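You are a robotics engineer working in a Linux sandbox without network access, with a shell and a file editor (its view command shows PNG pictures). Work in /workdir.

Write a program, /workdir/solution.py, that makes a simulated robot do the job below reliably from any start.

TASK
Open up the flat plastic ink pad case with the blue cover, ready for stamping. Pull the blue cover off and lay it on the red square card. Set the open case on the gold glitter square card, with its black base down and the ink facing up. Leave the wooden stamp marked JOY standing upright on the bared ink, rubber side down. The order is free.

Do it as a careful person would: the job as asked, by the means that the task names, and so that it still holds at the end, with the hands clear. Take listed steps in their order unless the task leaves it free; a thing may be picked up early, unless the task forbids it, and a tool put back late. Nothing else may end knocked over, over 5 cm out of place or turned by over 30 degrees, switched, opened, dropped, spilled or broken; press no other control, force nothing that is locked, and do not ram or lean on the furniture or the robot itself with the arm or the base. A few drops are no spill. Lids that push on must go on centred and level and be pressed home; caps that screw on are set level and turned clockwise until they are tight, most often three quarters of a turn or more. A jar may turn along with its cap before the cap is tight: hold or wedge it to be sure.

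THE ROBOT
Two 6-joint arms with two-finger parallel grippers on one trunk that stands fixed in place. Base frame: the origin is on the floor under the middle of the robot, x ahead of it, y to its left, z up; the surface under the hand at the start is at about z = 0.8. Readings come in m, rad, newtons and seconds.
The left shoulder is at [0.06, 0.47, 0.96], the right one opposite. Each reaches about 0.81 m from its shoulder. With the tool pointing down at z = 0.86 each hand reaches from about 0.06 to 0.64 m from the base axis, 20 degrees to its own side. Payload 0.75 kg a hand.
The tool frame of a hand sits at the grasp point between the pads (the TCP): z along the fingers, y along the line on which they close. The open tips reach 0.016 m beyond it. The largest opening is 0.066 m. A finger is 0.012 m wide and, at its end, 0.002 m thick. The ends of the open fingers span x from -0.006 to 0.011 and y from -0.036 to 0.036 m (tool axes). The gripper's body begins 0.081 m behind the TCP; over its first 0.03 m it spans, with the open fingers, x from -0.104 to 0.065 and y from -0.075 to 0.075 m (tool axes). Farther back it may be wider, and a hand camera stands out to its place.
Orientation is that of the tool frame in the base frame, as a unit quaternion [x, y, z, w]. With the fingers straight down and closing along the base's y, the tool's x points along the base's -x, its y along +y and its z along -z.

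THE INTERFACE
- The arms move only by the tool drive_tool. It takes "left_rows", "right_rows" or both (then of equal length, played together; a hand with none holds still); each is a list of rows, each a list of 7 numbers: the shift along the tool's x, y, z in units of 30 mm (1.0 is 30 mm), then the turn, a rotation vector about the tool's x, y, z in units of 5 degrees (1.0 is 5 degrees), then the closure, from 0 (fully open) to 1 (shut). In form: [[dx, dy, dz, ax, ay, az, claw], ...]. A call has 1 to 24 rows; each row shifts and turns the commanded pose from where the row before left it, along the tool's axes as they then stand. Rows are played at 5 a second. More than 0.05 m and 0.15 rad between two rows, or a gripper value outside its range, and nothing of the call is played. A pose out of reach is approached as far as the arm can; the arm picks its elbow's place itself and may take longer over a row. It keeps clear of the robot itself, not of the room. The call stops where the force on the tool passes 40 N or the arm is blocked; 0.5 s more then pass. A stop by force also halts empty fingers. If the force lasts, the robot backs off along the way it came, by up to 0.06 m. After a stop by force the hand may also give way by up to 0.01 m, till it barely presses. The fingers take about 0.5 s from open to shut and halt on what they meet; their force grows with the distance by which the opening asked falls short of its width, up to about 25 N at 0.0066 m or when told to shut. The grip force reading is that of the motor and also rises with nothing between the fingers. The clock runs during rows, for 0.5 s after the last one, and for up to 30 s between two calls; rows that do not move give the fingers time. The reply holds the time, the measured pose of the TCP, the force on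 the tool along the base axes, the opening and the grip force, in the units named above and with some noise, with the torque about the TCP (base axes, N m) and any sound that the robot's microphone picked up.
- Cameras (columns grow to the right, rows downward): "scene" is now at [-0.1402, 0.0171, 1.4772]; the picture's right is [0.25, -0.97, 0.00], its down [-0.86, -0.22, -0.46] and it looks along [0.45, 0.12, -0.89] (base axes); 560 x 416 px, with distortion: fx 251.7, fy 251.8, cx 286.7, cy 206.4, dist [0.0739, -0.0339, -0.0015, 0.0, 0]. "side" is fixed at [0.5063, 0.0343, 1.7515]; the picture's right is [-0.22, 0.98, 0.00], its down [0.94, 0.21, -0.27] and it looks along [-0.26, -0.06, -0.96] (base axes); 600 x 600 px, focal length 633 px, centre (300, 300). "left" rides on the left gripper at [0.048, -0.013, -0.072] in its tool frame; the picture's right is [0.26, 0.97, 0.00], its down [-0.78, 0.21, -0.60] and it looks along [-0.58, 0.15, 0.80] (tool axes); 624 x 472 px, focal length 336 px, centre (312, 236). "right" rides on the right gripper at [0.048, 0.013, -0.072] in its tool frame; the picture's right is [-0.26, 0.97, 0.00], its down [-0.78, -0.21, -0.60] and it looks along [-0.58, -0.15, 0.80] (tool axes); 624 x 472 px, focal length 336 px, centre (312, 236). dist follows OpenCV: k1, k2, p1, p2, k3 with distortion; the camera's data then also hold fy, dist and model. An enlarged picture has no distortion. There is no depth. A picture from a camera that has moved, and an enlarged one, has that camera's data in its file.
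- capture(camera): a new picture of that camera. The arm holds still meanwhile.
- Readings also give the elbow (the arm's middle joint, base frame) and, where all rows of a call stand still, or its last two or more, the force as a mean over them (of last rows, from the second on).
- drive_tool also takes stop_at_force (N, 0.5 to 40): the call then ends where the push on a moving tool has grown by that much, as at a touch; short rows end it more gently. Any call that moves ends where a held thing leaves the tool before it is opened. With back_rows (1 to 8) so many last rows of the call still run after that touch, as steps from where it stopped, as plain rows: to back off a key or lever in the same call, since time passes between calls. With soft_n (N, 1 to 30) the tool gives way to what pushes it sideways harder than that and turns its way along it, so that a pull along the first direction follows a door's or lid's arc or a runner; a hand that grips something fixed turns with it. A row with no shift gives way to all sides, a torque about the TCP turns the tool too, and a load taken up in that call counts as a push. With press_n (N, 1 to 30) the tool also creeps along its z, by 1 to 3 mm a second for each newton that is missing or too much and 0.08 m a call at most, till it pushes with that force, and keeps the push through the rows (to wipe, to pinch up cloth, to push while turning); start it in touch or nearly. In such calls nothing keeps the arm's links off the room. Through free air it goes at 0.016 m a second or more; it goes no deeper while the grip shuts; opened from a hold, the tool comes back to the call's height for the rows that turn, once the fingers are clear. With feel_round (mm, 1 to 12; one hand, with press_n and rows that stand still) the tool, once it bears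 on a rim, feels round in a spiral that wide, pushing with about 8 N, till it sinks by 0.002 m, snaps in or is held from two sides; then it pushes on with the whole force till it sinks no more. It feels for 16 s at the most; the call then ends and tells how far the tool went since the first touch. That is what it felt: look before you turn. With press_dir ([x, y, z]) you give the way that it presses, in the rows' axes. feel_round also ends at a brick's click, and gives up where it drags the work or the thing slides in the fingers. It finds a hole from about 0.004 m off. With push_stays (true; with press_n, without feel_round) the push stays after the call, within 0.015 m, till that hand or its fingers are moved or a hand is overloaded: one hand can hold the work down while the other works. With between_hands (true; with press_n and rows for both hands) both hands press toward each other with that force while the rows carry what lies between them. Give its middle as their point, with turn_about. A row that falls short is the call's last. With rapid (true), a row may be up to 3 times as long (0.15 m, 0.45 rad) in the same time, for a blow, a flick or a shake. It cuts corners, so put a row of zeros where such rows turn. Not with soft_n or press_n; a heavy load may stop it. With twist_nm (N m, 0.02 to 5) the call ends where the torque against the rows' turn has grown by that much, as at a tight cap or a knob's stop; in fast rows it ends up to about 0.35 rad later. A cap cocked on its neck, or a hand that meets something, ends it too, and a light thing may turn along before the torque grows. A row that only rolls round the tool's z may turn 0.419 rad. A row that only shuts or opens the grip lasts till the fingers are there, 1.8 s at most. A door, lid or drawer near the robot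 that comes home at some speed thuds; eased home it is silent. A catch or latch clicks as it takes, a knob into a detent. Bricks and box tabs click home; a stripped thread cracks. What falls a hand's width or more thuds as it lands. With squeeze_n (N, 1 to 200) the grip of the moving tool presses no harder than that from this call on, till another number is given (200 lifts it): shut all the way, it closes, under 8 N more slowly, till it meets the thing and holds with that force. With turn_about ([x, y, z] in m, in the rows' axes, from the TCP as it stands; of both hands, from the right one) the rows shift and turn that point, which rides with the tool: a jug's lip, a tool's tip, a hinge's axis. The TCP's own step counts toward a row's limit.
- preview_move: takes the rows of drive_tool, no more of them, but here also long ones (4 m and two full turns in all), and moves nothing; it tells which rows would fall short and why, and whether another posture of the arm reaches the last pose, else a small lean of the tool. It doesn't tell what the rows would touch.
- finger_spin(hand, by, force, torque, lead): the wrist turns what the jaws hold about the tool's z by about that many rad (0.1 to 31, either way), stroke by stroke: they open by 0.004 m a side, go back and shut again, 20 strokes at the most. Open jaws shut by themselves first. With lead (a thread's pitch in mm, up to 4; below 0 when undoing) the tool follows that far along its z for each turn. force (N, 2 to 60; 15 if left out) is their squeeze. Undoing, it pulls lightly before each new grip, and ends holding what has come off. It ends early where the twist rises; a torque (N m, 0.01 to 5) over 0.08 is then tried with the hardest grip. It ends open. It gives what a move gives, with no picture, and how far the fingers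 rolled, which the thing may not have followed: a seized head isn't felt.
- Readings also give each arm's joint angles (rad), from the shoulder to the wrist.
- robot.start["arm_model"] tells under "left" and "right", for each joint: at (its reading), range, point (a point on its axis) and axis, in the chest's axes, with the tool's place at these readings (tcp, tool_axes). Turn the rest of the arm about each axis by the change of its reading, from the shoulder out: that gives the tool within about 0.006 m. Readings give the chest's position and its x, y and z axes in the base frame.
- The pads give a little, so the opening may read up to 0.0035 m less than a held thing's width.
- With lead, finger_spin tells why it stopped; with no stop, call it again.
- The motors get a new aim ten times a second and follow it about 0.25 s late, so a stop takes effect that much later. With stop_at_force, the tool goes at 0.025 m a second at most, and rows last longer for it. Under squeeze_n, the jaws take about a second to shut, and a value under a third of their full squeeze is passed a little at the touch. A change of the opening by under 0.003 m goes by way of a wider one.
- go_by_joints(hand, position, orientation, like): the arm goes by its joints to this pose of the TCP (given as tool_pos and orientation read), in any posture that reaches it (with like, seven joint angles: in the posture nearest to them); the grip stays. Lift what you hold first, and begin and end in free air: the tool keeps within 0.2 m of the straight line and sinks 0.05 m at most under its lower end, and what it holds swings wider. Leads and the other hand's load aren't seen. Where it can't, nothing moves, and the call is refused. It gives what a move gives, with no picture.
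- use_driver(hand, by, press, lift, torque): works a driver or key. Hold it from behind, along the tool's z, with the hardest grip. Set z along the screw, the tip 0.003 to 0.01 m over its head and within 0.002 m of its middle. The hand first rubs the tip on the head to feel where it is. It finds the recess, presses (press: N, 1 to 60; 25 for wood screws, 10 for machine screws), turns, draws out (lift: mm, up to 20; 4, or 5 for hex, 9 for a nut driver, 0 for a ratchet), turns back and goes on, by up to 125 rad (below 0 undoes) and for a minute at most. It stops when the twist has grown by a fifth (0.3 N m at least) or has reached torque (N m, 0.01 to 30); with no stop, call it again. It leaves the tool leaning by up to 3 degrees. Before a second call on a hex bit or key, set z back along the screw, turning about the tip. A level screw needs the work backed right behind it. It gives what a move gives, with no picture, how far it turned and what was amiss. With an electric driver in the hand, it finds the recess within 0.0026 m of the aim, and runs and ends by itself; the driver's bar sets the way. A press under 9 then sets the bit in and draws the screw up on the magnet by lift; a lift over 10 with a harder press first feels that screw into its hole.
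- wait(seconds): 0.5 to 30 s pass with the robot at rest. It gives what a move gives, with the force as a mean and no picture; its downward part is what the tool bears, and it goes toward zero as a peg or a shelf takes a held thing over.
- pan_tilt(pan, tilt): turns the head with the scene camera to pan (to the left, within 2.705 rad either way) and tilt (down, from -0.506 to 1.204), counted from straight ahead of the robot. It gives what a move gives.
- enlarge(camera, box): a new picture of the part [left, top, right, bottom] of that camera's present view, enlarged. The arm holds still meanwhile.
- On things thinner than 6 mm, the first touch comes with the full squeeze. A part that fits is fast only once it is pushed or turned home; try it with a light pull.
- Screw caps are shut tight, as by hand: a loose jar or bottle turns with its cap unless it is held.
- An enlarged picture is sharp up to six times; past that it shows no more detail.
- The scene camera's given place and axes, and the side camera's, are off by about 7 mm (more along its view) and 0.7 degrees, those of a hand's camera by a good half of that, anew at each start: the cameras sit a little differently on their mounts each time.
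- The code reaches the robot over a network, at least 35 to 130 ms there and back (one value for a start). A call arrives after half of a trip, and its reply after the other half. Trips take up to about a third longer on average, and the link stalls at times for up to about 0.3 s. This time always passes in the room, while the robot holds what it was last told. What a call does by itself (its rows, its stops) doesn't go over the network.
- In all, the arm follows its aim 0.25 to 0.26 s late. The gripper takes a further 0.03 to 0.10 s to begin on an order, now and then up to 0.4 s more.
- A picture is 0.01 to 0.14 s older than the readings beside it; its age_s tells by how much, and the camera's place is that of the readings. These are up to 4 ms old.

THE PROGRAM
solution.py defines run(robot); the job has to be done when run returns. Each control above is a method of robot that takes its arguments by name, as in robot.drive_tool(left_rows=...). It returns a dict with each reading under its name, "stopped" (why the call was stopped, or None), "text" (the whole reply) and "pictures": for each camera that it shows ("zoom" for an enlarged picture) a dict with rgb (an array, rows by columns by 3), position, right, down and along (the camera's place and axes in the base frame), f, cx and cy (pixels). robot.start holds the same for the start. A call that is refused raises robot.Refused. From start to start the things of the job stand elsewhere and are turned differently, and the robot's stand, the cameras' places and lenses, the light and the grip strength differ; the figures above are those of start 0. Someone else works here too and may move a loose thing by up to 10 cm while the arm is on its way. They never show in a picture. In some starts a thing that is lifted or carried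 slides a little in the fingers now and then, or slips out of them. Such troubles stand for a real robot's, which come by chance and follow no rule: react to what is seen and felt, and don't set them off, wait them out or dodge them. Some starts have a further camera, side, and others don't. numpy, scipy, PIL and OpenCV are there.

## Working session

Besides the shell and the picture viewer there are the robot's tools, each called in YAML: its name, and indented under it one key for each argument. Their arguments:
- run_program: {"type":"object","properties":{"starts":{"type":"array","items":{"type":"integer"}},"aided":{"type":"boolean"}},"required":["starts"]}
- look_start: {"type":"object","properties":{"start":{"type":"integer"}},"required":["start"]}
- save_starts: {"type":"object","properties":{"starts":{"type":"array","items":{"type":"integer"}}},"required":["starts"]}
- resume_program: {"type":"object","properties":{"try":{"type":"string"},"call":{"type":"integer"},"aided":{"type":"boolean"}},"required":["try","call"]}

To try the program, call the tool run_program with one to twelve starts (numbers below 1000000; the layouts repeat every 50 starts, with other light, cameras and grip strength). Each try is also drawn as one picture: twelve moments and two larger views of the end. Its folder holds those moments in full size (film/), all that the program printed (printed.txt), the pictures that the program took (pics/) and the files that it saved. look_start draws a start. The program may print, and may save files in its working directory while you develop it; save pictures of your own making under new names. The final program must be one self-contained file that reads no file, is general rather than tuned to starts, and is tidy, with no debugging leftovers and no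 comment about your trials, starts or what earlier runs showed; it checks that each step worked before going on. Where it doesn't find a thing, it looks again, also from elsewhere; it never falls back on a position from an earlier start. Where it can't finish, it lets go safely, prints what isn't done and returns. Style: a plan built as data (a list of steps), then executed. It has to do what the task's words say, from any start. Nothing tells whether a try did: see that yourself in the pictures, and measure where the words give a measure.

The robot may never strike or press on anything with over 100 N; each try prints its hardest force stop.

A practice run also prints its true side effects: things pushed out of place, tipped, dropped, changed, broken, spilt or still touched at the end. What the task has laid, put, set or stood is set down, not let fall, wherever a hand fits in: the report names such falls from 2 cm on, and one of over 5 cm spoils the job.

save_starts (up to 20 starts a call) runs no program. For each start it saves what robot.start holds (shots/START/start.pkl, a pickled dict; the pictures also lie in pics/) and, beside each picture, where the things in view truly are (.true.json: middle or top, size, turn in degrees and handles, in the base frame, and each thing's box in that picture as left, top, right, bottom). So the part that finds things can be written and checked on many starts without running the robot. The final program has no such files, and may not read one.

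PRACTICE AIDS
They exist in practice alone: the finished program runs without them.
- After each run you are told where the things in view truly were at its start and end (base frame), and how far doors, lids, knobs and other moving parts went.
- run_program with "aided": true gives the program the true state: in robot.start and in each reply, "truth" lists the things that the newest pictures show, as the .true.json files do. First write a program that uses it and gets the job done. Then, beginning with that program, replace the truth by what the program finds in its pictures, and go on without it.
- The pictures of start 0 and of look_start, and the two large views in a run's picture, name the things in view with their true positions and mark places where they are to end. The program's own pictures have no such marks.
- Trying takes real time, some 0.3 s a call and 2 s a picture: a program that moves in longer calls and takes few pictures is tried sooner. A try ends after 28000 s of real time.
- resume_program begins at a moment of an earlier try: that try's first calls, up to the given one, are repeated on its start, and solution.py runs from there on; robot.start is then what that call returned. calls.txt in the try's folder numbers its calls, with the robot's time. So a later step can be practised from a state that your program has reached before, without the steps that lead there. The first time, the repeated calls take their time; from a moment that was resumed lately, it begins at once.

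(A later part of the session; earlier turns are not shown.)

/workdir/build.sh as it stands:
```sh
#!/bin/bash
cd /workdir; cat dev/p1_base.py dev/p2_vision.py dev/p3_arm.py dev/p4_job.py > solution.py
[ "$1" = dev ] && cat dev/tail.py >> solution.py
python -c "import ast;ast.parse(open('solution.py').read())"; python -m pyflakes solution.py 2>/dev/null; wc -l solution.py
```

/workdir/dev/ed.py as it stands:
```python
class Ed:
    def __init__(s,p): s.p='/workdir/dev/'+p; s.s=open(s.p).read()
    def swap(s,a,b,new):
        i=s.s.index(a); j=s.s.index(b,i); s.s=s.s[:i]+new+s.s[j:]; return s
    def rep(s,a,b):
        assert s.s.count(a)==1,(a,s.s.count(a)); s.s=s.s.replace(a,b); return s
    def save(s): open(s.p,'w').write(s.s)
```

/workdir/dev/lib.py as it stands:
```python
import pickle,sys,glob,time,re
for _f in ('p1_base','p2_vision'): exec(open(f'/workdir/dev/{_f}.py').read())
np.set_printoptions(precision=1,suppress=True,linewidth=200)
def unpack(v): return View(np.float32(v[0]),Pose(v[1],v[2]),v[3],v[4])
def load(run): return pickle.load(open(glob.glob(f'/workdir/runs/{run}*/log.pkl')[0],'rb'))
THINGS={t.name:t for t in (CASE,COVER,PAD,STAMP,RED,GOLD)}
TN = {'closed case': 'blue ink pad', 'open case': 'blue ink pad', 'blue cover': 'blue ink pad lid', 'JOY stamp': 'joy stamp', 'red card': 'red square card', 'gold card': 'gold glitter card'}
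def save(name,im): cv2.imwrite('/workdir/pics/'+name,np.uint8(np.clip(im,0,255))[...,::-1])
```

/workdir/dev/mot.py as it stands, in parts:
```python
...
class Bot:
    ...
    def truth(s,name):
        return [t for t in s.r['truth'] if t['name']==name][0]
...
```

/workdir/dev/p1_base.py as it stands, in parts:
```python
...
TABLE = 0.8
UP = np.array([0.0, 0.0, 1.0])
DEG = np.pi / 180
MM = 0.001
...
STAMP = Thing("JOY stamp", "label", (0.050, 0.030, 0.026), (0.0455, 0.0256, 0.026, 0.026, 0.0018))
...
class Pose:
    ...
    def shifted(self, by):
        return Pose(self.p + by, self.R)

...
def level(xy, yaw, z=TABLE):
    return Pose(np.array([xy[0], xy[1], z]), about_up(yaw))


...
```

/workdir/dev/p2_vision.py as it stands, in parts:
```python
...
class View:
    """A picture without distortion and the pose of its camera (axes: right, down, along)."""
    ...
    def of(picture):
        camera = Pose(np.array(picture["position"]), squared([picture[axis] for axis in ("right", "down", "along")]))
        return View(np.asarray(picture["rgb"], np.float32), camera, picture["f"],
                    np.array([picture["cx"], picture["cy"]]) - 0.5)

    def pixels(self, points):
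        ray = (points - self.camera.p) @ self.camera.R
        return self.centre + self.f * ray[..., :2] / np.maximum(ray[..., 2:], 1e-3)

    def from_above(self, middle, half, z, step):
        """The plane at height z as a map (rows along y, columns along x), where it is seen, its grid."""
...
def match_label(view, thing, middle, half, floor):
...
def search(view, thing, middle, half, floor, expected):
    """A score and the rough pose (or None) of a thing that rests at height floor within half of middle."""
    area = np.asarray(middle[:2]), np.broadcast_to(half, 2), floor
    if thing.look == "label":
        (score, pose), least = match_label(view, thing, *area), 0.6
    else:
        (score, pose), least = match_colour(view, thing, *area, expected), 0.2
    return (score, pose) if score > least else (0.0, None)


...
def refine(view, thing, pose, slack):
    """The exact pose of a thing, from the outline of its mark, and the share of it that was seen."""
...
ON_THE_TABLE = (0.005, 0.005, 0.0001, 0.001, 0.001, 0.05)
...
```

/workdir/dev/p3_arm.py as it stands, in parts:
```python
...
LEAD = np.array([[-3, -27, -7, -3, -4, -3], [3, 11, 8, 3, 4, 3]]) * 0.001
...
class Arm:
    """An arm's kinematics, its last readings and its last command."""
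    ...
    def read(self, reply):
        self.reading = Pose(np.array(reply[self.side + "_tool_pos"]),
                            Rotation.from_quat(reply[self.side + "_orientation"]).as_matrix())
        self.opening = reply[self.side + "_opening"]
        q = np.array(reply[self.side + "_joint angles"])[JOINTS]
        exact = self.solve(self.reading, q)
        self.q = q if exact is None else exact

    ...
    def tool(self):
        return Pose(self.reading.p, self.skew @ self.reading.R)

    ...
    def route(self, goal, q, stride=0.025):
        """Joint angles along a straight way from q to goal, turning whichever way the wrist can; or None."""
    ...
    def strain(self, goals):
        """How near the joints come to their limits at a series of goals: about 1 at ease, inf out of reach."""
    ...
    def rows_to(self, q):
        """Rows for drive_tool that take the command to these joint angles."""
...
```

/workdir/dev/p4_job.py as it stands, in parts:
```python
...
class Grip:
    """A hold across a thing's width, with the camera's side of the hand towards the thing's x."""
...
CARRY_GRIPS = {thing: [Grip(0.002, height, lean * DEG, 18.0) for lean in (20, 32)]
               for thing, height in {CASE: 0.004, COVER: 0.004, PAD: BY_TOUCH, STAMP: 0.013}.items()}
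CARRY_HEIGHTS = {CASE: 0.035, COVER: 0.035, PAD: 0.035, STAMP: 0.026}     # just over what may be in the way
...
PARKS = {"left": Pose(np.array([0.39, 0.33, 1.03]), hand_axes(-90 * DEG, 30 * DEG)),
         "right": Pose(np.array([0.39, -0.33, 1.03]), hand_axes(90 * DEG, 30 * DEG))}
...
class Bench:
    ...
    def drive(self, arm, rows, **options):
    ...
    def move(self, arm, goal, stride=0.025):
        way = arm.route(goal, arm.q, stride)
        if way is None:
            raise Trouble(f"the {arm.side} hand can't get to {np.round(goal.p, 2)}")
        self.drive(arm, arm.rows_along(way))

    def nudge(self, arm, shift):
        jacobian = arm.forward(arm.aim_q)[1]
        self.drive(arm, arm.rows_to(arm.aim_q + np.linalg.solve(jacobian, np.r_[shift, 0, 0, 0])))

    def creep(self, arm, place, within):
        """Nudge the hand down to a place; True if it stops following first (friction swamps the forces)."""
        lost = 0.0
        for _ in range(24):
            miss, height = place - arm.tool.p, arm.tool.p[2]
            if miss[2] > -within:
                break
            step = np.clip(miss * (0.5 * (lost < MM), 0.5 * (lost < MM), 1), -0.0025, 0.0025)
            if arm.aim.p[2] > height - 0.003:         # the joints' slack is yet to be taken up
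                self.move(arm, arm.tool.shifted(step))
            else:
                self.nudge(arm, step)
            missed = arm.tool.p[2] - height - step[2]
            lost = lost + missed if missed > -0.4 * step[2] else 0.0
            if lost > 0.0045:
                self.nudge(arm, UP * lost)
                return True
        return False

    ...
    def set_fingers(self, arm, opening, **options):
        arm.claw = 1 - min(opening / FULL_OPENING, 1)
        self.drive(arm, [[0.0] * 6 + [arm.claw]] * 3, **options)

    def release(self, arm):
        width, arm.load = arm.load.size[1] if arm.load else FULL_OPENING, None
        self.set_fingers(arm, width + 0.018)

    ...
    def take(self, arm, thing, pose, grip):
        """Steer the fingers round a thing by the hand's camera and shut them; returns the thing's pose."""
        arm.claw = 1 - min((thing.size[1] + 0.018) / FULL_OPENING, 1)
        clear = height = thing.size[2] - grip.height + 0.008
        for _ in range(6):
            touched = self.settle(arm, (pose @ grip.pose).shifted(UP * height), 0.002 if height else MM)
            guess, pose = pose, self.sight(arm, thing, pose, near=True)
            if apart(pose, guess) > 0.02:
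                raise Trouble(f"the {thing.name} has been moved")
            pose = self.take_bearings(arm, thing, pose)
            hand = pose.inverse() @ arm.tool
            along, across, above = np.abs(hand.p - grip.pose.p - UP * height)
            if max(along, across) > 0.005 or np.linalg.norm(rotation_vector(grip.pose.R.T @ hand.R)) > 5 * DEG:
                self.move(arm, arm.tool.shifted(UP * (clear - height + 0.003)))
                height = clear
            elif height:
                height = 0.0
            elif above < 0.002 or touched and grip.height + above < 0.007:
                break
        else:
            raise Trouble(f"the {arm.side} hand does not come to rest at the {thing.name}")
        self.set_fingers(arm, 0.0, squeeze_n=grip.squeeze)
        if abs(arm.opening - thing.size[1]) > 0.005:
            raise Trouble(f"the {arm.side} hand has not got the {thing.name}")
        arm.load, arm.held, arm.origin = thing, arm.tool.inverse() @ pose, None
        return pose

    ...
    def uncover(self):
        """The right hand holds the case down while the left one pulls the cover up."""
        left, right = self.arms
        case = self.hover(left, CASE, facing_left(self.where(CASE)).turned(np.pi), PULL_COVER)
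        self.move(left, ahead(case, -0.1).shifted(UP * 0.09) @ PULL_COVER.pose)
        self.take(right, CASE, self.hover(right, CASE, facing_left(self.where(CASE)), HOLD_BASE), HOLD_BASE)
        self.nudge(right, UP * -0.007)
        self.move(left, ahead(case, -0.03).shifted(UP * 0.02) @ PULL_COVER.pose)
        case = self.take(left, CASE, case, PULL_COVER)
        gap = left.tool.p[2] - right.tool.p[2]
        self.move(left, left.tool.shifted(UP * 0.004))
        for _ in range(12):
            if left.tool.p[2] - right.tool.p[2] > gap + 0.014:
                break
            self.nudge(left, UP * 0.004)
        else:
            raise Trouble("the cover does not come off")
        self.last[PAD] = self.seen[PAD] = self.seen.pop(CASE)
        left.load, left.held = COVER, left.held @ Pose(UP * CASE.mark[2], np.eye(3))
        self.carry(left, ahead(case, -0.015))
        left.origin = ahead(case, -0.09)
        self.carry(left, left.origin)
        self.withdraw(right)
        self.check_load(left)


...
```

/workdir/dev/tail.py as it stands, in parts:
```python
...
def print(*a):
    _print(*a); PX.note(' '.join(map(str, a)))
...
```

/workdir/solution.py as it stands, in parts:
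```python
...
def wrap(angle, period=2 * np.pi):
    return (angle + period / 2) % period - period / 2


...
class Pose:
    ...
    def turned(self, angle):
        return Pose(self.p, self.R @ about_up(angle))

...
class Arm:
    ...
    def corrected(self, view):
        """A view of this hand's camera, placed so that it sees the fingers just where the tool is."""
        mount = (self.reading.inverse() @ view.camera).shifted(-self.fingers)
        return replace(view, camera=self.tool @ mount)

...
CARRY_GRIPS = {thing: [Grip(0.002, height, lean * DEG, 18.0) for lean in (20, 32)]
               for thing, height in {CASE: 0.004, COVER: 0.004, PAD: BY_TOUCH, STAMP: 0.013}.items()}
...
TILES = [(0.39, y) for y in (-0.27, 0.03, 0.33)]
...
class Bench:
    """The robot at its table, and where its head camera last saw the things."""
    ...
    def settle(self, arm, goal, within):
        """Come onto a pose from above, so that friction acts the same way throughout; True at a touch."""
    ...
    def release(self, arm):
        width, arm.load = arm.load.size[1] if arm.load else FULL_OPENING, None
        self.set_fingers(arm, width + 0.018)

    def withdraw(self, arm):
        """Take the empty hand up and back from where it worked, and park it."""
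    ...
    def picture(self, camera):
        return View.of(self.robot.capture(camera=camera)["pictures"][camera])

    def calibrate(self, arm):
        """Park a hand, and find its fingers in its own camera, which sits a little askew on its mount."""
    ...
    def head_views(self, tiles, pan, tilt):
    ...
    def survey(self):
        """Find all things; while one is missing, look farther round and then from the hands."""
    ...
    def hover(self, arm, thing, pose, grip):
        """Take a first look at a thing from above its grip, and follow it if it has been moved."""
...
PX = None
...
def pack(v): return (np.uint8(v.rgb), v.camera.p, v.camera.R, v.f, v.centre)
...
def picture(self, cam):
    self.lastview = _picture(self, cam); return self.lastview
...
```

```bash
cd /workdir && python - <<'E'
import sys; sys.path.insert(0,'dev')
from ed import Ed
e=Ed('p4_job.py')
e.rep('''    def creep(self, arm, place, within):''','''    def relax(self, arm):
        """Stop pressing: command the joints to stay just where they are."""
        self.drive(arm, arm.rows_to(arm.q + LEAD.mean(axis=0)))

    def creep(self, arm, place, within):''')
e.rep('''                self.nudge(arm, UP * lost)
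''','''                self.relax(arm)
''')
e.rep('''        self.set_fingers(arm, width + 0.018)''','''        self.relax(arm)
        self.set_fingers(arm, width + 0.018)''')
e.rep('''        if abs(arm.opening - thing.size[1]) > 0.005:''','''        if arm.opening > thing.size[1] + 0.002:       # the fingertips may be dragging on the table
            self.move(arm, arm.tool.shifted(UP * MM))
            self.set_fingers(arm, 0.0)
        if abs(arm.opening - thing.size[1]) > 0.005:''')
e.rep("self.nudge(right, UP * -0.007)","self.move(right, right.tool.shifted(UP * -0.005))")
e.rep("STAMP: 0.013}","STAMP: 0.007}")
e.save()
E
cat > dev/lab.py <<'E'
import sys; sys.path.insert(0,'/workdir/dev')
from lib import *
for run in sys.argv[1:]:
    L=load(run); H=[e for e in L if e[0]=='head']
    for e in (H[0],H[-1]):
        t=e[4]['joy stamp']; out=[]
        for v,m,h in e[2]:
            v=unpack(v); s,p=match_label(v,STAMP,np.array(m),np.broadcast_to(h,2),TABLE)
            if p is None: continue
            q,sh=refine(v,STAMP,p,ON_THE_TABLE)
            ok=np.linalg.norm(p.p[:2]-t['centre'][:2])<0.04
            out.append('%s%.2f/%.2f'%('*' if ok else '',s,sh))
        print(run,e[1],t['tilt'],' '.join(out))
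E
python dev/lab.py 016_start{0,2,3,4,5,7} 017_start{8,9,10,11,12,13,14,15}
```

```text
016_start0 11 0 *0.90/0.92 0.43/0.04 0.51/0.11
016_start0 208 0 *0.89/0.92 0.41/0.26 0.48/0.00 0.45/0.08 0.51/0.00 0.53/0.10 0.55/0.00 *0.87/0.83 0.48/0.00 *0.88/0.91 0.58/0.05 0.45/0.00 0.50/0.00 0.55/0.00 *0.48/0.04
016_start2 11 0 *0.95/0.83 *0.96/0.87 0.53/0.10
016_start2 234 0 0.60/0.05 *0.96/0.88 0.53/0.10
016_start3 11 0 *0.93/0.88 *0.47/0.27 0.52/0.10
016_start3 228 0 *0.96/0.93 *0.95/0.93 0.53/0.00 0.43/0.00 0.48/0.00 0.50/0.10 0.70/1.00 *0.95/0.72 0.56/0.00 0.59/0.05 0.57/0.05 0.50/0.12 0.51/0.00 0.44/0.18 0.50/0.00
016_start4 11 0 *0.95/0.96 0.45/0.00 0.49/0.10
016_start4 150 0 0.60/0.09 *0.94/0.92 0.52/0.09
016_start5 11 0 *0.93/0.82 0.44/0.04 0.44/0.00
016_start5 161 0 0.61/0.10 *0.95/0.50 0.45/0.00
016_start7 11 0 *0.90/1.00 0.45/0.04 0.48/0.00
016_start7 247 0 0.60/0.10 *0.93/0.69 0.49/0.00
017_start8 11 0 *0.91/0.92 0.45/0.00 0.51/0.00
017_start8 198 0 *0.95/1.00 *0.96/1.00 0.52/0.00
017_start9 11 0 *0.90/0.96 0.50/0.05 0.50/0.00
017_start9 144 0 *0.97/0.93 *0.96/1.00 0.50/0.00
017_start10 11 0 *0.94/1.00 0.44/0.04 0.50/0.05
017_start10 167 0 *0.94/0.92 *0.94/0.92 0.49/0.05
017_start11 11 0 0.60/0.00 *0.93/0.80 0.50/0.05
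017_start11 190 0 *0.94/0.55 *0.94/0.52 0.50/0.06
017_start12 11 0 *0.94/0.79 *0.46/0.07 0.50/0.10
017_start12 245 0 0.60/0.05 *0.92/0.69 0.49/0.05
017_start13 11 0 *0.94/1.00 0.44/0.04 0.45/0.00
017_start13 158 0 *0.96/0.52 *0.96/0.57 0.45/0.00
017_start14 11 0 *0.91/0.79 *0.91/0.77 0.52/0.19
017_start14 139 0 0.59/0.09 *0.95/0.87 0.52/0.19
017_start15 11 0 *0.90/0.79 0.47/0.00 0.52/0.14
017_start15 308 90 0.60/0.09 *0.53/0.00 0.51/0.00
```

```bash
cd /workdir && cat > dev/rollkin.py <<'E'
import pickle
for _f in ('p1_base','p2_vision','p3_arm','p4_job'): exec(open(f'/workdir/dev/{_f}.py').read())
st=pickle.load(open('shots/0/start.pkl','rb'))
arms=[Arm(st,s) for s in ('left','right')]
for a in arms: a.q=a.route(PARKS[a.side],a.q)[-1]
for xy in [(.3,-.28),(.47,-.28),(.38,-.16),(.3,-.06),(.47,-.06),(.36,0.03)]:
    for lean in (38,-38):
        s=''
        for a in arms:
            s+=' '+a.side[0]+' '
            for h in range(0,360,15):
                v=a.strain([level(xy,h*DEG)@Grip(0,0.012,lean*DEG,10).pose])
                s+='.' if v==np.inf else str(min(9,int(v)))
        print(xy,lean,s)
E
python dev/rollkin.py
```

```text
(0.3, -0.28) 38  l ........................ r 111111111111111111111111
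(0.3, -0.28) -38  l ........................ r 2....2111111112.11111111
(0.47, -0.28) 38  l ........................ r 111111111111233221111111
(0.47, -0.28) -38  l ........................ r 2..321111111111111111111
(0.38, -0.16) 38  l ...................3.... r 111.11111111122222111111
(0.38, -0.16) -38  l .......223.............. r 12...2111111111111111111
(0.3, -0.06) 38  l 12............3111111111 r 11111111111112.....21111
(0.3, -0.06) -38  l ..411111111112.......... r 13.....21111111111111111
(0.47, -0.06) 38  l ..................212... r 111.11111..............1
(0.47, -0.06) -38  l ......211112............ r ..........11111111111...
(0.36, 0.03) 38  l 1112..........1111111111 r 1111.11112.............1
(0.36, 0.03) -38  l ..11111111111112........ r ...........11111111112..
```

```bash
cd /workdir && python - <<'E'
import sys,json; sys.path.insert(0,'dev')
from lib import *
L=load('017_start15')
print([ (n,t['centre'],t['size']) for n,t in L[-1][-1].items() if 'stamp' in n])
c=np.array([0.385,-0.16,0.815]); ims=[]
import glob
from PIL import Image
for f in sorted(glob.glob('runs/017_start15/pics/*_right.json')):
    j=json.load(open(f)); n=int(f.split('/')[-1][:3])
    if n<209: continue
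    j['rgb']=np.array(Image.open(f[:-4]+'png').convert('RGB'))
    if 'cx' not in j: print(j.keys()); break
    v=View.of(j); uv=v.pixels(c); s=v.f/np.linalg.norm(v.camera.p-c)*0.06
    print(f,uv)
    if (uv>0).all() and (uv<v.rgb.shape[1::-1]).all():
        M=np.array([[s/236,0,uv[0]-s],[0,s/236,uv[1]-s]]); ims.append(cv2.warpAffine(v.rgb,M,(472,472),flags=cv2.INTER_CUBIC|cv2.WARP_INVERSE_MAP))
L=load('016_start3'); e=[e for e in L if e[0]=='head'][-1]
v,m,h=e[2][6]; v=unpack(v); print(match_label(v,STAMP,np.array(m),np.broadcast_to(h,2),TABLE)[1].p)
ims=ims[:2]+[cv2.resize(v.rgb,(638,472))]
save('m.png',np.hstack(ims))
E
```

```text
[('joy stamp', [0.385, -0.16, 0.815], [0.05, 0.03, 0.026]), ('noel stamp', [0.685, 0.42, 0.813], [0.05, 0.03, 0.026])]
runs/017_start15/pics/215_right.json [241. 192.]
runs/017_start15/pics/219_right.json [218.7 221.6]
runs/017_start15/pics/225_right.json [206.3 221.6]
runs/017_start15/pics/229_right.json [245.1 223.3]
runs/017_start15/pics/332_right.json [166.7 -72.9]
[0.7 0.4 0.8]
```

View /workdir/pics/m.png

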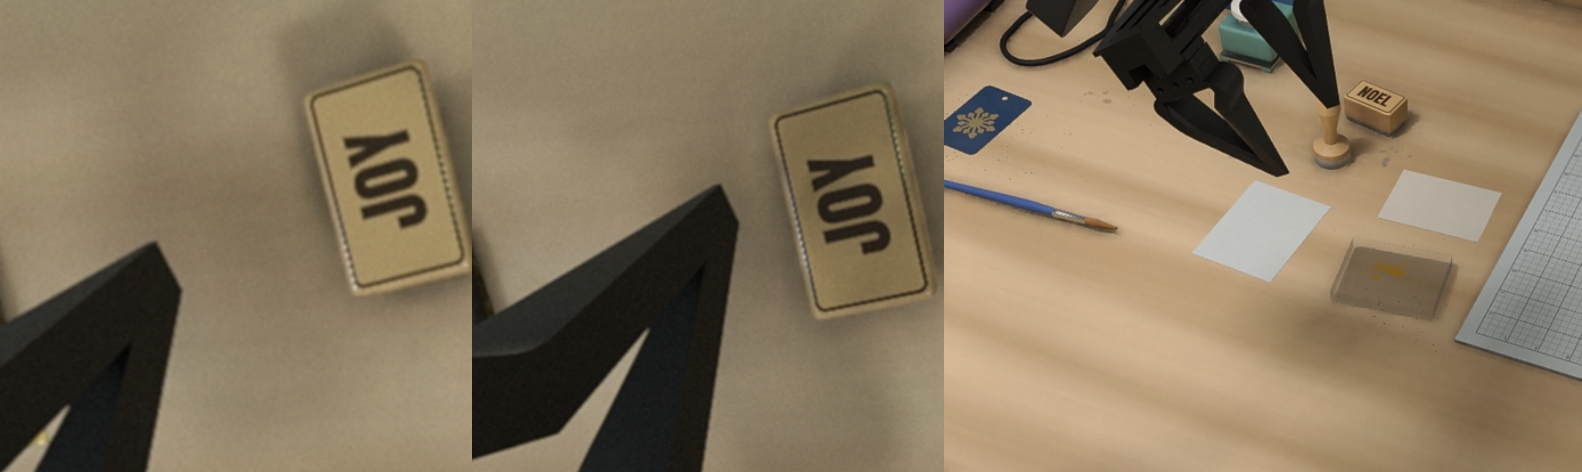

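```bash
cd /workdir && sed -i 's/(score, pose), least = match_label(view, thing, \*area), 0.6/(score, pose), least = match_label(view, thing, *area), 0.78/' dev/p2_vision.py && cat > dev/tipper.py <<'E'

# ---- practice only: roll the stamp over and photograph it
def shoot(bench, tag, where):
    views = bench.head_views(TILES[:2], 0.0, 0.9)
    PX.log.append(('shot', tag, 'head', [(pack(v), m, h) for v, m, h in views], dict(PX.truth)))
    arm = bench.right
    for turn, z in ((0, 0.07), (0, 0.04), (90, 0.1), (180, 0.07)):
        with suppress(Trouble):
            g = where.turned(turn * DEG) @ Grip(0, z, 38 * DEG, 10).pose
            if arm.strain([g]) < 5:
                bench.move(arm, g.shifted(UP * 0.03)); bench.move(arm, g)
                v = arm.corrected(bench.picture('right'))
                PX.log.append(('shot', tag, 'hand', [(pack(v), where.p[:2], 0.1)], dict(PX.truth)))
    bench.withdraw(arm)

def roll(bench, pose, height, top):
    arm = bench.right; grip = Grip(0, height, 38 * DEG, 12)
    bench.move(arm, (pose @ grip.pose).shifted(UP * 0.07))
    bench.move(arm, (pose @ grip.pose).shifted(UP * 0.03))
    bench.settle(arm, pose @ grip.pose, MM)
    bench.set_fingers(arm, 0, squeeze_n=12)
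    bench.move(arm, arm.tool.shifted(UP * 0.025))
    ends = [level(pose.p, pose.yaw + t * DEG) for t in range(-180, 180, 30)]
    end = min(ends, key=lambda e: arm.strain([e @ Grip(0, 0.035, -38 * DEG, 1).pose]) + 0.1 * abs(wrap(e.yaw - pose.yaw)))
    bench.move(arm, end @ Grip(0, 0.035, -38 * DEG, 1).pose, 0.015)
    bench.picture('right')
    bench.creep(arm, arm.tool.p - UP * 0.04, MM)
    bench.picture('right')
    bench.release(arm); bench.withdraw(arm)
    return end

def _run(robot):
    bench = Bench(robot); arm = bench.right
    for a in bench.arms: bench.calibrate(a)
    bench.survey()
    grip = CARRY_GRIPS[STAMP][0]
    start = min([bench.where(STAMP).turned(t) for t in (0, np.pi)], key=lambda p: arm.strain([p @ grip.pose]))
    pose = bench.hover(arm, STAMP, start, grip)
    off = pose.p[:2] - PX.truth['joy stamp']['centre'][:2]
    pose = min([pose.turned(t * DEG) for t in (90, -90)], key=lambda p: arm.strain([p @ Grip(0, 0.012, 38 * DEG, 10).pose]))
    end = roll(bench, pose, 0.012, 0.026)
    bench.picture('scene'); t = PX.truth['joy stamp']; print('after 1', t, 'heading', end.yaw / DEG)
    yaw = (t['yaw'] + 90) * DEG; yaw += np.pi * round(wrap(end.yaw - yaw) / np.pi)
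    where = level(t['centre'][:2] + off, yaw, arm.floor)
    shoot(bench, ('side', yaw + np.pi), where.turned(np.pi))
    if arm.strain([where @ Grip(0, 0.012, 38 * DEG, 10).pose]) < 5:
        end = roll(bench, where, 0.013, 0.03)
        bench.picture('scene'); t = PX.truth['joy stamp']; print('after 2', t)
        shoot(bench, ('back', (t['yaw'] + 90) * DEG), level(t['centre'][:2] + off, end.yaw, arm.floor))
E
./build.sh dev && cat dev/tipper.py >> solution.py
```

```text
1054 solution.py
```

run_program:
  starts: [0,2,4,5]
  aided: true

```text
start 0: the program ran to its end; ended at 175 s after 113 calls; force stops 0; side effects: stamp joy tipped; picture: runs/018_start0/film.png
truly, at the start (base frame, m): blue ink pad middle [0.47, 0.12, 0.807], turned -90.0 degrees; red square card middle [0.366, 0.307, 0.8], turned 66.0 degrees; gold glitter card middle [0.351, -0.084, 0.8], turned -148.0 degrees; joy stamp middle [0.444, -0.231, 0.813], turned 79.0 degrees; blue ink pad lid middle [0.47, 0.12, 0.812], turned -90.0 degrees; teal sparkle pen middle [0.527, -0.265, 0.806], turned 92.0 degrees; teal pen cap middle [0.529, -0.32, 0.806], turned 92.0 degrees; silver sparkle pen middle [0.564, -0.268, 0.806], turned 95.0 degrees; small acrylic block middle [0.612, 0.092, 0.809], turned -75.0 degrees; silver pen cap middle [0.569, -0.324, 0.806], turned 95.0 degrees; medium silver snowflake middle [0.627, 0.102, 0.804], turned -88.0 degrees; gold sparkle pen middle [0.601, -0.272, 0.806], turned 98.0 degrees; medium snowflake die middle [0.545, -0.425, 0.8], turned -90.0 degrees; gold pen cap middle [0.608, -0.327, 0.806], turned 98.0 degrees; glue nozzle middle [0.667, 0.112, 0.816], turned -5.0 degrees; fine-tip glue bottle middle [0.664, 0.072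, 0.816], turned -5.0 degrees
truly, at the end (base frame, m): blue ink pad middle [0.47, 0.12, 0.807], turned -90.0 degrees; red square card middle [0.366, 0.307, 0.8], turned 66.0 degrees; gold glitter card middle [0.351, -0.084, 0.8], turned -148.0 degrees; joy stamp middle [0.446, -0.229, 0.813], turned 20.0 degrees; teal pen cap middle [0.529, -0.32, 0.806], turned 92.0 degrees; teal sparkle pen middle [0.527, -0.265, 0.806], turned 92.0 degrees; silver pen cap middle [0.569, -0.324, 0.806], turned 95.0 degrees; large acrylic block middle [0.555, 0.375, 0.806], turned -82.0 degrees; medium snowflake die middle [0.545, -0.425, 0.8], turned -90.0 degrees; silver sparkle pen middle [0.564, -0.268, 0.806], turned 95.0 degrees; gold pen cap middle [0.608, -0.327, 0.806], turned 98.0 degrees; gold sparkle pen middle [0.601, -0.272, 0.806], turned 98.0 degrees; blue ink pad lid middle [0.47, 0.12, 0.812], turned -90.0 degrees; wax picker middle [0.635, -0.247, 0.804], turned -3.0 degrees; white background card middle [0.57, 0.5, 0.8], turned -94.0 degrees; red stopper pin middle [0.598, -0.145, 0.802], turned -165.0 degrees
truly, parts that move: die press crank turns from 0 (shut) to 1440 (open) degrees: 0 at the start, 0 to 0 on the way, 0 at the end; die press bed slides from 0 (shut) to 220 (open) mm: 0 at the start, 0 to 0 on the way, 0 at the end
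after 1 {'name': 'joy stamp', 'centre': [0.445, -0.229, 0.815], 'size': [0.05, 0.03, 0.026], 'yaw': 20.0, 'tilt': 90, 'foot_top_z': [0.8, 0.83]} heading -70.22048700165057
after 2 {'name': 'joy stamp', 'centre': [0.446, -0.229, 0.813], 'size': [0.05, 0.03, 0.026], 'yaw': 20.0, 'tilt': 180, 'foot_top_z': [0.8, 0.826]}
RESULT blue ink pad lid [ 104. -187.   12.] yaw 24 tilt 0
RESULT blue ink pad [119. 204.   7.] yaw -32 tilt 0
RESULT joy stamp [ -24. -349.    6.] yaw 20 tilt 180

start 2: the program ran to its end; ended at 182 s after 111 calls; force stops 0; side effects: stamp joy tipped; picture: runs/018_start2/film.png
truly, at the start (base frame, m): blue ink pad middle [0.42, 0.07, 0.807], turned -90.0 degrees; red square card middle [0.305, 0.23, 0.8], turned 24.0 degrees; gold glitter card middle [0.387, -0.061, 0.8], turned -83.0 degrees; joy stamp middle [0.298, -0.122, 0.813], turned -169.0 degrees; blue ink pad lid middle [0.42, 0.07, 0.812], turned -90.0 degrees; teal sparkle pen middle [0.477, -0.315, 0.806], turned 92.0 degrees; silver sparkle pen middle [0.514, -0.318, 0.806], turned 95.0 degrees; small acrylic block middle [0.562, 0.042, 0.809], turned -75.0 degrees; teal pen cap middle [0.479, -0.37, 0.806], turned 92.0 degrees; medium silver snowflake middle [0.577, 0.052, 0.804], turned -88.0 degrees; gold sparkle pen middle [0.551, -0.322, 0.806], turned 98.0 degrees; large acrylic block middle [0.505, 0.325, 0.806], turned -82.0 degrees; silver pen cap middle [0.519, -0.374, 0.806], turned 95.0 degrees; glue nozzle middle [0.617, 0.062, 0.816], turned -5.0 degrees; fine-tip glue bottle middle [0.614, 0.022, 0.816], turned -5.0 degrees; wax picker middle [0.585, -0.297, 0.804], turned -3.0 degrees
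truly, at the end (base frame, m): blue ink pad middle [0.42, 0.07, 0.807], turned -90.0 degrees; red square card middle [0.305, 0.23, 0.8], turned 24.0 degrees; gold glitter card middle [0.387, -0.061, 0.8], turned -83.0 degrees; joy stamp middle [0.249, -0.085, 0.815], turned -110.0 degrees; teal sparkle pen middle [0.477, -0.315, 0.806], turned 92.0 degrees; teal pen cap middle [0.479, -0.37, 0.806], turned 92.0 degrees; large acrylic block middle [0.505, 0.325, 0.806], turned -82.0 degrees; silver sparkle pen middle [0.514, -0.318, 0.806], turned 95.0 degrees; silver pen cap middle [0.519, -0.374, 0.806], turned 95.0 degrees; gold sparkle pen middle [0.551, -0.322, 0.806], turned 98.0 degrees; gold pen cap middle [0.558, -0.377, 0.806], turned 98.0 degrees; white background card middle [0.52, 0.45, 0.8], turned -94.0 degrees; medium snowflake die middle [0.495, -0.475, 0.8], turned -90.0 degrees; wax picker middle [0.585, -0.297, 0.804], turned -3.0 degrees; red stopper pin middle [0.548, -0.195, 0.802], turned -165.0 degrees; cream note card middle [0.605, 0.325, 0.8], turned -87.0 degrees
after 1 {'name': 'joy stamp', 'centre': [0.308, -0.125, 0.815], 'size': [0.05, 0.03, 0.026], 'yaw': -107.0, 'tilt': 90, 'foot_top_z': [0.8, 0.83]} heading 161.37512369615334
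after 2 {'name': 'joy stamp', 'centre': [0.249, -0.085, 0.815], 'size': [0.05, 0.03, 0.026], 'yaw': -110.0, 'tilt': 90, 'foot_top_z': [0.8, 0.83]}
RESULT blue ink pad lid [ 115. -160.   12.] yaw -24 tilt 0
RESULT blue ink pad [ 33. 131.   7.] yaw -7 tilt 0
RESULT joy stamp [-171. -155.    8.] yaw -20 tilt 90

start 4: the program ran to its end; ended at 181 s after 121 calls; force stops 0; side effects: stamp joy tipped; picture: runs/018_start4/film.png
truly, at the start (base frame, m): blue ink pad middle [0.42, 0.07, 0.807], turned -90.0 degrees; red square card middle [0.285, 0.188, 0.8], turned 73.0 degrees; gold glitter card middle [0.379, -0.057, 0.8], turned 37.0 degrees; joy stamp middle [0.335, -0.26, 0.813], turned 149.0 degrees; blue ink pad lid middle [0.42, 0.07, 0.812], turned -90.0 degrees; small acrylic block middle [0.562, 0.042, 0.809], turned -75.0 degrees; medium silver snowflake middle [0.577, 0.053, 0.804], turned -88.0 degrees; fine-tip glue bottle middle [0.614, 0.022, 0.816], turned -5.0 degrees; glue nozzle middle [0.617, 0.062, 0.816], turned -5.0 degrees; teal sparkle pen middle [0.477, -0.314, 0.806], turned 92.0 degrees; white card panel middle [0.618, 0.045, 0.804], turned -129.0 degrees; small silver snowflake middle [0.619, 0.083, 0.804], turned -67.0 degrees; grid paper pad middle [0.624, 0.039, 0.802], turned -90.0 degrees; silver sparkle pen middle [0.514, -0.318, 0.806], turned 95.0 degrees; teal pen cap middle [0.479, -0.37, 0.806], turned 92.0 degrees; large silver snowflake middle [0.634, 0.016, 0.804], turned -33.0 degrees
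truly, at the end (base frame, m): blue ink pad middle [0.42, 0.07, 0.807], turned -90.0 degrees; red square card middle [0.285, 0.188, 0.8], turned 73.0 degrees; gold glitter card middle [0.379, -0.057, 0.8], turned 37.0 degrees; joy stamp middle [0.343, -0.257, 0.813], turned -178.0 degrees; teal sparkle pen middle [0.477, -0.314, 0.806], turned 92.0 degrees; teal pen cap middle [0.479, -0.37, 0.806], turned 92.0 degrees; silver sparkle pen middle [0.514, -0.318, 0.806], turned 95.0 degrees; large acrylic block middle [0.505, 0.325, 0.806], turned -82.0 degrees; silver pen cap middle [0.519, -0.374, 0.806], turned 95.0 degrees; gold sparkle pen middle [0.551, -0.322, 0.806], turned 98.0 degrees; gold pen cap middle [0.558, -0.377, 0.806], turned 98.0 degrees; medium snowflake die middle [0.495, -0.475, 0.8], turned -90.0 degrees; white background card middle [0.52, 0.45, 0.8], turned -94.0 degrees; wax picker middle [0.585, -0.297, 0.804], turned -3.0 degrees; red stopper pin middle [0.548, -0.195, 0.802], turned -165.0 degrees; cream note card middle [0.605, 0.325, 0.8], turned -87.0 degrees
after 1 {'name': 'joy stamp', 'centre': [0.336, -0.258, 0.815], 'size': [0.05, 0.03, 0.026], 'yaw': -180.0, 'tilt': 90, 'foot_top_z': [0.8, 0.83]} heading -91.41057980575115
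after 2 {'name': 'joy stamp', 'centre': [0.343, -0.257, 0.813], 'size': [0.05, 0.03, 0.026], 'yaw': -178.0, 'tilt': 180, 'foot_top_z': [0.8, 0.826]}
RESULT blue ink pad lid [ 135. -118.   12.] yaw 17 tilt 0
RESULT blue ink pad [ 41. 127.   7.] yaw -37 tilt 0
RESULT joy stamp [ -77. -327.    6.] yaw 2 tilt 180

start 5: the program ran to its end; ended at 152 s after 95 calls; force stops 0; side effects: stamp joy tipped; picture: runs/018_start5/film.png
truly, at the start (base frame, m): blue ink pad middle [0.47, 0.07, 0.807], turned -90.0 degrees; red square card middle [0.392, 0.228, 0.8], turned 33.0 degrees; gold glitter card middle [0.391, -0.061, 0.8], turned 78.0 degrees; joy stamp middle [0.466, -0.196, 0.813], turned 38.0 degrees; blue ink pad lid middle [0.47, 0.07, 0.812], turned -90.0 degrees; teal sparkle pen middle [0.527, -0.315, 0.806], turned 92.0 degrees; silver sparkle pen middle [0.564, -0.318, 0.806], turned 95.0 degrees; small acrylic block middle [0.612, 0.042, 0.809], turned -75.0 degrees; teal pen cap middle [0.529, -0.37, 0.806], turned 92.0 degrees; medium silver snowflake middle [0.627, 0.052, 0.804], turned -88.0 degrees; gold sparkle pen middle [0.601, -0.322, 0.806], turned 98.0 degrees; silver pen cap middle [0.569, -0.374, 0.806], turned 95.0 degrees; wax picker middle [0.635, -0.297, 0.804], turned -3.0 degrees
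truly, at the end (base frame, m): blue ink pad middle [0.47, 0.07, 0.807], turned -90.0 degrees; red square card middle [0.392, 0.228, 0.8], turned 33.0 degrees; gold glitter card middle [0.391, -0.061, 0.8], turned 78.0 degrees; joy stamp middle [0.465, -0.212, 0.813], turned 12.0 degrees; teal sparkle pen middle [0.527, -0.315, 0.806], turned 92.0 degrees; teal pen cap middle [0.529, -0.37, 0.806], turned 92.0 degrees; silver sparkle pen middle [0.564, -0.318, 0.806], turned 95.0 degrees; large acrylic block middle [0.555, 0.325, 0.806], turned -82.0 degrees; silver pen cap middle [0.569, -0.374, 0.806], turned 95.0 degrees; gold sparkle pen middle [0.601, -0.322, 0.806], turned 98.0 degrees; medium snowflake die middle [0.545, -0.475, 0.8], turned -90.0 degrees; gold pen cap middle [0.608, -0.377, 0.806], turned 98.0 degrees; white background card middle [0.57, 0.45, 0.8], turned -94.0 degrees; red stopper pin middle [0.598, -0.195, 0.802], turned -165.0 degrees; wax picker middle [0.635, -0.297, 0.804], turned -3.0 degrees; blue ink pad lid middle [0.47, 0.07, 0.812], turned -90.0 degrees
after 1 {'name': 'joy stamp', 'centre': [0.466, -0.203, 0.815], 'size': [0.05, 0.03, 0.026], 'yaw': 10.0, 'tilt': 90, 'foot_top_z': [0.8, 0.83]} heading -83.92722677032675
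after 2 {'name': 'joy stamp', 'centre': [0.465, -0.212, 0.813], 'size': [0.05, 0.03, 0.026], 'yaw': 12.0, 'tilt': 180, 'foot_top_z': [0.8, 0.826]}
RESULT blue ink pad lid [  78. -158.   12.] yaw -33 tilt 0
RESULT blue ink pad [ 79. 131.   7.] yaw 12 tilt 0
RESULT joy stamp [  -5. -282.    6.] yaw 12 tilt 180
```

```bash
cd /workdir && grep -E "^ *[0-9]+ " runs/018_start2/trace.txt | awk '$1>=15' | cut -c1-110 | head -90; python - <<'E'
import sys,json; sys.path.insert(0,'dev')
from lib import *
rows={'side':[], 'back':[]}
for s in (0,2,4,5):
    L=load(f'018_start{s}')
    for kind in ('side','back'):
        ims=[]
        for e in L:
            if e[0]!='shot' or e[1][0]!=kind: continue
            c=np.array(e[4]['joy stamp']['centre'])
            v,m,h=e[3][0]; v=unpack(v)
            rgb,seen,grid=v.from_above(c[:2],(0.055,0.055),0.828,MM/2)
            ims.append(rgb[:220,:220][::-1])
        ims=(ims+[np.zeros((220,220,3))]*5)[:5]
        rows[kind].append(np.hstack(ims[:4]))
save('m.png',np.hstack([np.vstack(rows['side']),np.vstack(rows['back'])]))
E
```

```text
 15 SEE r JOY stamp [ 296.1 -112.3  801.6] yaw 13.8 tilt [ 1.4 -1.4] | off [ 5.5 18.2  1.6] | true [298, -122,
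 16   r 24 rows -> [ 291.7 -128.2  893. ] op 65.9 F [-12.1 -17.4  -0.6] | other z 1033.4 op 65.9 
 17   r 24 rows -> [ 299.  -123.6  899. ] op 65.9 F [11.4  9.  -4.1] | other z 1033.7 op 65.9 
 18   r  3 rows -> [ 299.9 -123.3  899.8] op 65.9 F [12.7  8.2 -4.1] | other z 1033.8 op 65.9 
 19   r  2 rows -> [ 299.  -123.8  859. ] op 65.9 F [1.9 2.4 6.1] | other z 1033.9 op 65.9 
 20   r  3 rows -> [ 298.9 -123.6  830.7] op 65.9 F [1.8 1.2 5.4] | other z 1033.9 op 65.9 
 21   r  1 rows -> [ 298.3 -124.4  828. ] op 65.9 F [-4.2 -1.8  5.3] | other z 1034.2 op 65.9 
 22   r  3 rows -> [ 299.  -124.4  827.3] op 49.7 F [-4.7 -3.   6.1] | other z 1034.3 op 65.9 
 23   r  1 rows -> [ 298.7 -125.   854. ] op 49.7 F [-1.8 -1.6 -8.7] | other z 1034.4 op 65.9 
 24   r 24 rows -> [ 292.1 -117.   850.3] op 49.7 F [ -5.4 -11.7   1.6] | other z 1034.7 op 65.9 
 25   r 16 rows -> [ 287.2 -112.3  846.1] op 49.7 F [1.8 4.4 4.5] | other z 1034.6 op 65.9 
 27   r  1 rows -> [ 287.3 -111.9  844.8] op 49.7 F [1.4 3.8 5.5] | other z 1034.7 op 65.9 
 28   r  1 rows -> [ 287.4 -111.8  842. ] op 49.7 F [1.2 3.7 5.5] | other z 1034.7 op 65.9 
 29   r  1 rows -> [ 287.3 -111.9  839.5] op 49.7 F [1.2 4.1 5.2] | other z 1034.7 op 65.9 
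 30   r  1 rows -> [ 287.3 -111.6  835.8] op 49.7 F [0.8 3.4 6.2] | other z 1034.8 op 65.9 
 31   r  1 rows -> [ 287.  -112.5  833.8] op 49.7 F [1.1 4.1 5.8] | other z 1034.8 op 65.9 
 32   r  1 rows -> [ 287.1 -112.4  830.8] op 49.7 F [0.9 2.7 3.6] | other z 1034.8 op 65.9 
 33   r  1 rows -> [ 286.9 -112.8  828.4] op 49.7 F [-1.5 -1.7  5.3] | other z 1034.9 op 65.9 
 34   r  1 rows -> [ 287.  -112.8  826.5] op 49.7 F [-0.7  0.   5.4] | other z 1034.9 op 65.9 
 35   r  1 rows -> [ 287.3 -112.4  825.3] op 49.7 F [-0.4  0.9  6.2] | other z 1034.9 op 65.9 
 36   r  1 rows -> [ 287.3 -112.2  823.7] op 49.7 F [-2.9 -2.2  8.6] | other z 1035.0 op 65.9 
 37   r  1 rows -> [ 287.2 -111.5  821.7] op 49.4 F [-1.3  0.2  8.9] | other z 1035.0 op 65.9 
 38   r  1 rows -> [ 287.6 -111.1  820.9] op 49.4 F [-2.5  0.4 11.7] | other z 1035.0 op 65.9 
 39   r  1 rows -> [ 287.9 -110.9  820.5] op 49.4 F [-3.   0.2 14.5] | other z 1035.1 op 65.9 
 40   r  1 rows -> [ 288.2 -110.6  820.2] op 49.4 F [-4.7 -2.9 20. ] | other z 1035.1 op 65.9 
 41   r  1 rows -> [ 288.4 -110.8  820.4] op 49.4 F [ 0.8  0.6 -3.3] | other z 1035.1 op 65.9 
 43   r  1 rows -> [ 288.3 -110.9  820.5] op 49.4 F [ 0.4  5.6 -2.1] | other z 1035.5 op 65.9 
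 44   r  3 rows -> [ 288.4 -111.   820.5] op 65.9 F [ 0.8  5.6 -2.2] | other z 1035.5 op 65.9 
 45   r  5 rows -> [ 265.2 -102.6  888.3] op 65.9 F [ 1.1 -1.5 -9.6] | other z 1035.6 op 65.9 
 46   r 21 rows -> [ 387.5 -330.7 1031.3] op 65.9 F [12.9  3.5  1.4] | other z 1035.7 op 65.9 
 47 after 1 {'name': 'joy stamp', 'centre': [0.308, -0.125, 0.815], 'size': [0.05, 0.03, 0.026], 'yaw': -107.0
 52   r 24 rows -> [ 340.4 -215.8  969.5] op 65.9 F [-14.  -12.4  -2.1] | other z 1035.9 op 65.9 
 53   r 21 rows -> [ 299.8 -114.5  916.7] op 65.9 F [ 5.4 15.5 -2.5] | other z 1036.0 op 65.9 
 54   r  2 rows -> [ 299.6 -115.2  885.7] op 65.9 F [-0.2  3.5  6.7] | other z 1036.0 op 65.9 
 56   r  1 rows -> [ 300.1 -115.3  884.2] op 65.9 F [-1.   2.   5.2] | other z 1035.9 op 65.9 
 57   r  2 rows -> [ 300.4 -114.8  856.3] op 65.9 F [-0.1  3.7  6.4] | other z 1035.9 op 65.9 
 59   r 24 rows -> [ 303.3 -120.1  898.5] op 65.9 F [10.6 13.4 -2.8] | other z 1036.0 op 65.9 
 60   r 24 rows -> [ 305.5 -126.6  948.1] op 65.9 F [10.6  7.7 -1.9] | other z 1036.1 op 65.9 
 61   r  2 rows -> [ 305.8 -126.6  914.5] op 65.9 F [3.8 0.8 6.9] | other z 1036.1 op 65.9 
 63   r 17 rows -> [ 315.7 -120.1  914.4] op 65.9 F [-14.8 -11.8  -0.4] | other z 1036.2 op 65.9 
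 64   r  2 rows -> [ 315.8 -120.3  884. ] op 65.9 F [3.3 3.3 5.8] | other z 1036.2 op 65.9 
 66   r  5 rows -> [ 339.2 -126.7  947.7] op 65.9 F [-1.4  0.5 -8. ] | other z 1036.2 op 65.9 
 67   r 12 rows -> [ 387.4 -329.2 1031.7] op 65.9 F [14.7  2.4  4.6] | other z 1036.3 op 65.9 
 68   r 15 rows -> [ 315.  -120.4  897.4] op 65.9 F [-13.9 -11.9   0. ] | other z 1036.3 op 65.9 
 69   r  2 rows -> [ 315.3 -119.9  857.6] op 65.9 F [3.6 2.8 4.1] | other z 1036.3 op 65.9 
 70   r  3 rows -> [ 316.3 -120.   831.8] op 65.9 F [1.9 2.6 4.8] | other z 1036.3 op 65.9 
 71   r  1 rows -> [ 316.3 -120.7  828.3] op 65.9 F [1.2 1.3 5. ] | other z 1036.3 op 65.9 
 72   r  3 rows -> [ 316.4 -121.3  827.3] op 0.0 F [-1.  -1.4  4.2] | other z 1036.4 op 65.9 
 73   r  1 rows -> [ 316.  -120.9  850.6] op 0.0 F [-2.3 -1.7 -7.2] | other z 1036.4 op 65.9 
 74   r 23 rows -> [ 298.  -115.1  847.8] op 0.0 F [1.6 2.3 4.3] | other z 1036.4 op 65.9 
 76   r  1 rows -> [ 298.1 -116.1  844.5] op 0.0 F [0.4 0.6 5.5] | other z 1036.3 op 65.9 
 77   r  1 rows -> [ 298.  -116.8  842.4] op 0.0 F [-0.1 -0.7  4.5] | other z 1036.3 op 65.9 
 78   r  1 rows -> [ 297.9 -116.7  840. ] op 0.0 F [ 0.7 -1.5  5.4] | other z 1036.3 op 65.9 
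 79   r  1 rows -> [ 297.5 -117.   836.1] op 0.0 F [-1.6 -6.6  5.2] | other z 1036.3 op 65.9 
 80   r  1 rows -> [ 297.1 -116.5  832.5] op 0.0 F [-1.3 -5.9  5.2] | other z 1036.3 op 65.9 
 81   r  1 rows -> [ 297.4 -116.4  830.7] op 0.0 F [-2.5 -7.2  4.3] | other z 1036.3 op 65.9 
 82   r  1 rows -> [ 297.3 -116.4  826.8] op 0.0 F [ -2.3 -12.2   4.6] | other z 1036.3 op 65.9 
 83   r  1 rows -> [ 297.4 -115.3  825.1] op 0.0 F [ -4.2 -12.3   5.3] | other z 1036.3 op 65.9 
 84   r  1 rows -> [ 297.5 -115.1  822.5] op 0.0 F [ -4.5 -11.9   5.7] | other z 1036.3 op 65.9 
 85   r  1 rows -> [ 297.6 -114.6  820.2] op 0.0 F [ -5.1 -12.8   7.3] | other z 1036.3 op 65.9 
 86   r  1 rows -> [ 297.9 -114.3  820.1] op 0.0 F [-5.2 -8.5  9.8] | other z 1036.3 op 65.9 
 87   r  1 rows -> [ 298.  -114.1  820. ] op 0.0 F [ -8.7 -13.3  16. ] | other z 1036.3 op 65.9 
 88   r  1 rows -> [ 297.8 -114.6  820.3] op 0.0 F [ 1.9 -2.6 -1.8] | other z 1036.3 op 65.9 
 90   r  1 rows -> [ 298.4 -114.6  820.7] op 0.0 F [ 1.3  2.  -1.1] | other z 1036.3 op 65.9 
 91   r  3 rows -> [ 298.4 -115.1  821. ] op 65.9 F [ 0.4 -1.1 -2.9] | other z 1036.3 op 65.9 
 92   r  5 rows -> [ 273.8 -105.8  888.5] op 65.9 F [-0.1 -1.2 -8.6] | other z 1036.4 op 65.9 
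 93   r 21 rows -> [ 387.1 -331.1 1031.6] op 65.9 F [14.6  3.1  1.7] | other z 1036.4 op 65.9 
 94 after 2 {'name': 'joy stamp', 'centre': [0.249, -0.085, 0.815], 'size': [0.05, 0.03, 0.026], 'yaw': -110.0
 99   r 15 rows -> [257.3 -79.9 914.1] op 65.9 F [-12.  -12.5  -0.6] | other z 1036.4 op 65.9 
100   r  2 rows -> [256.7 -79.6 885.8] op 65.9 F [2.4 3.9 4.4] | other z 1036.4 op 65.9 
102   r  1 rows -> [256.9 -79.4 884.9] op 65.9 F [0.9 1.7 4.6] | other z 1036.4 op 65.9 
103   r  2 rows -> [256.7 -80.1 855. ] op 65.9 F [1.9 3.6 5.5] | other z 1036.4 op 65.9 
105   r 24 rows -> [244.1 -77.  897. ] op 65.9 F [ 5.8 22.8 -2.7] | other z 1036.5 op 65.9 
106   r  9 rows -> [240.2 -75.3 914.9] op 65.9 F [ 2.  16.9 -2. ] | other z 1036.5 op 65.9 
107   r  2 rows -> [240.4 -74.5 885.6] op 65.9 F [-1.1  4.   5. ] | other z 1036.5 op 65.9 
109   r  5 rows -> [215.1 -67.4 951.1] op 65.9 F [ 0.4 -1.9 -8.9] | other z 1036.5 op 65.9 
110   r 24 rows -> [ 319.4 -225.8  999. ] op 65.9 F [15.9 12.1  0.8] | other z 1036.5 op 65.9 
111   r 15 rows -> [ 388.2 -329.6 1031.3] op 65.9 F [14.5  1.3  3.5] | other z 1036.5 op 65.9 
111 RESULT blue ink pad lid [ 115. -160.   12.] yaw -24 tilt 0
111 RESULT blue ink pad [ 33. 131.   7.] yaw -7 tilt 0
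111 RESULT joy stamp [-171. -155.    8.] yaw -20 tilt 90
```

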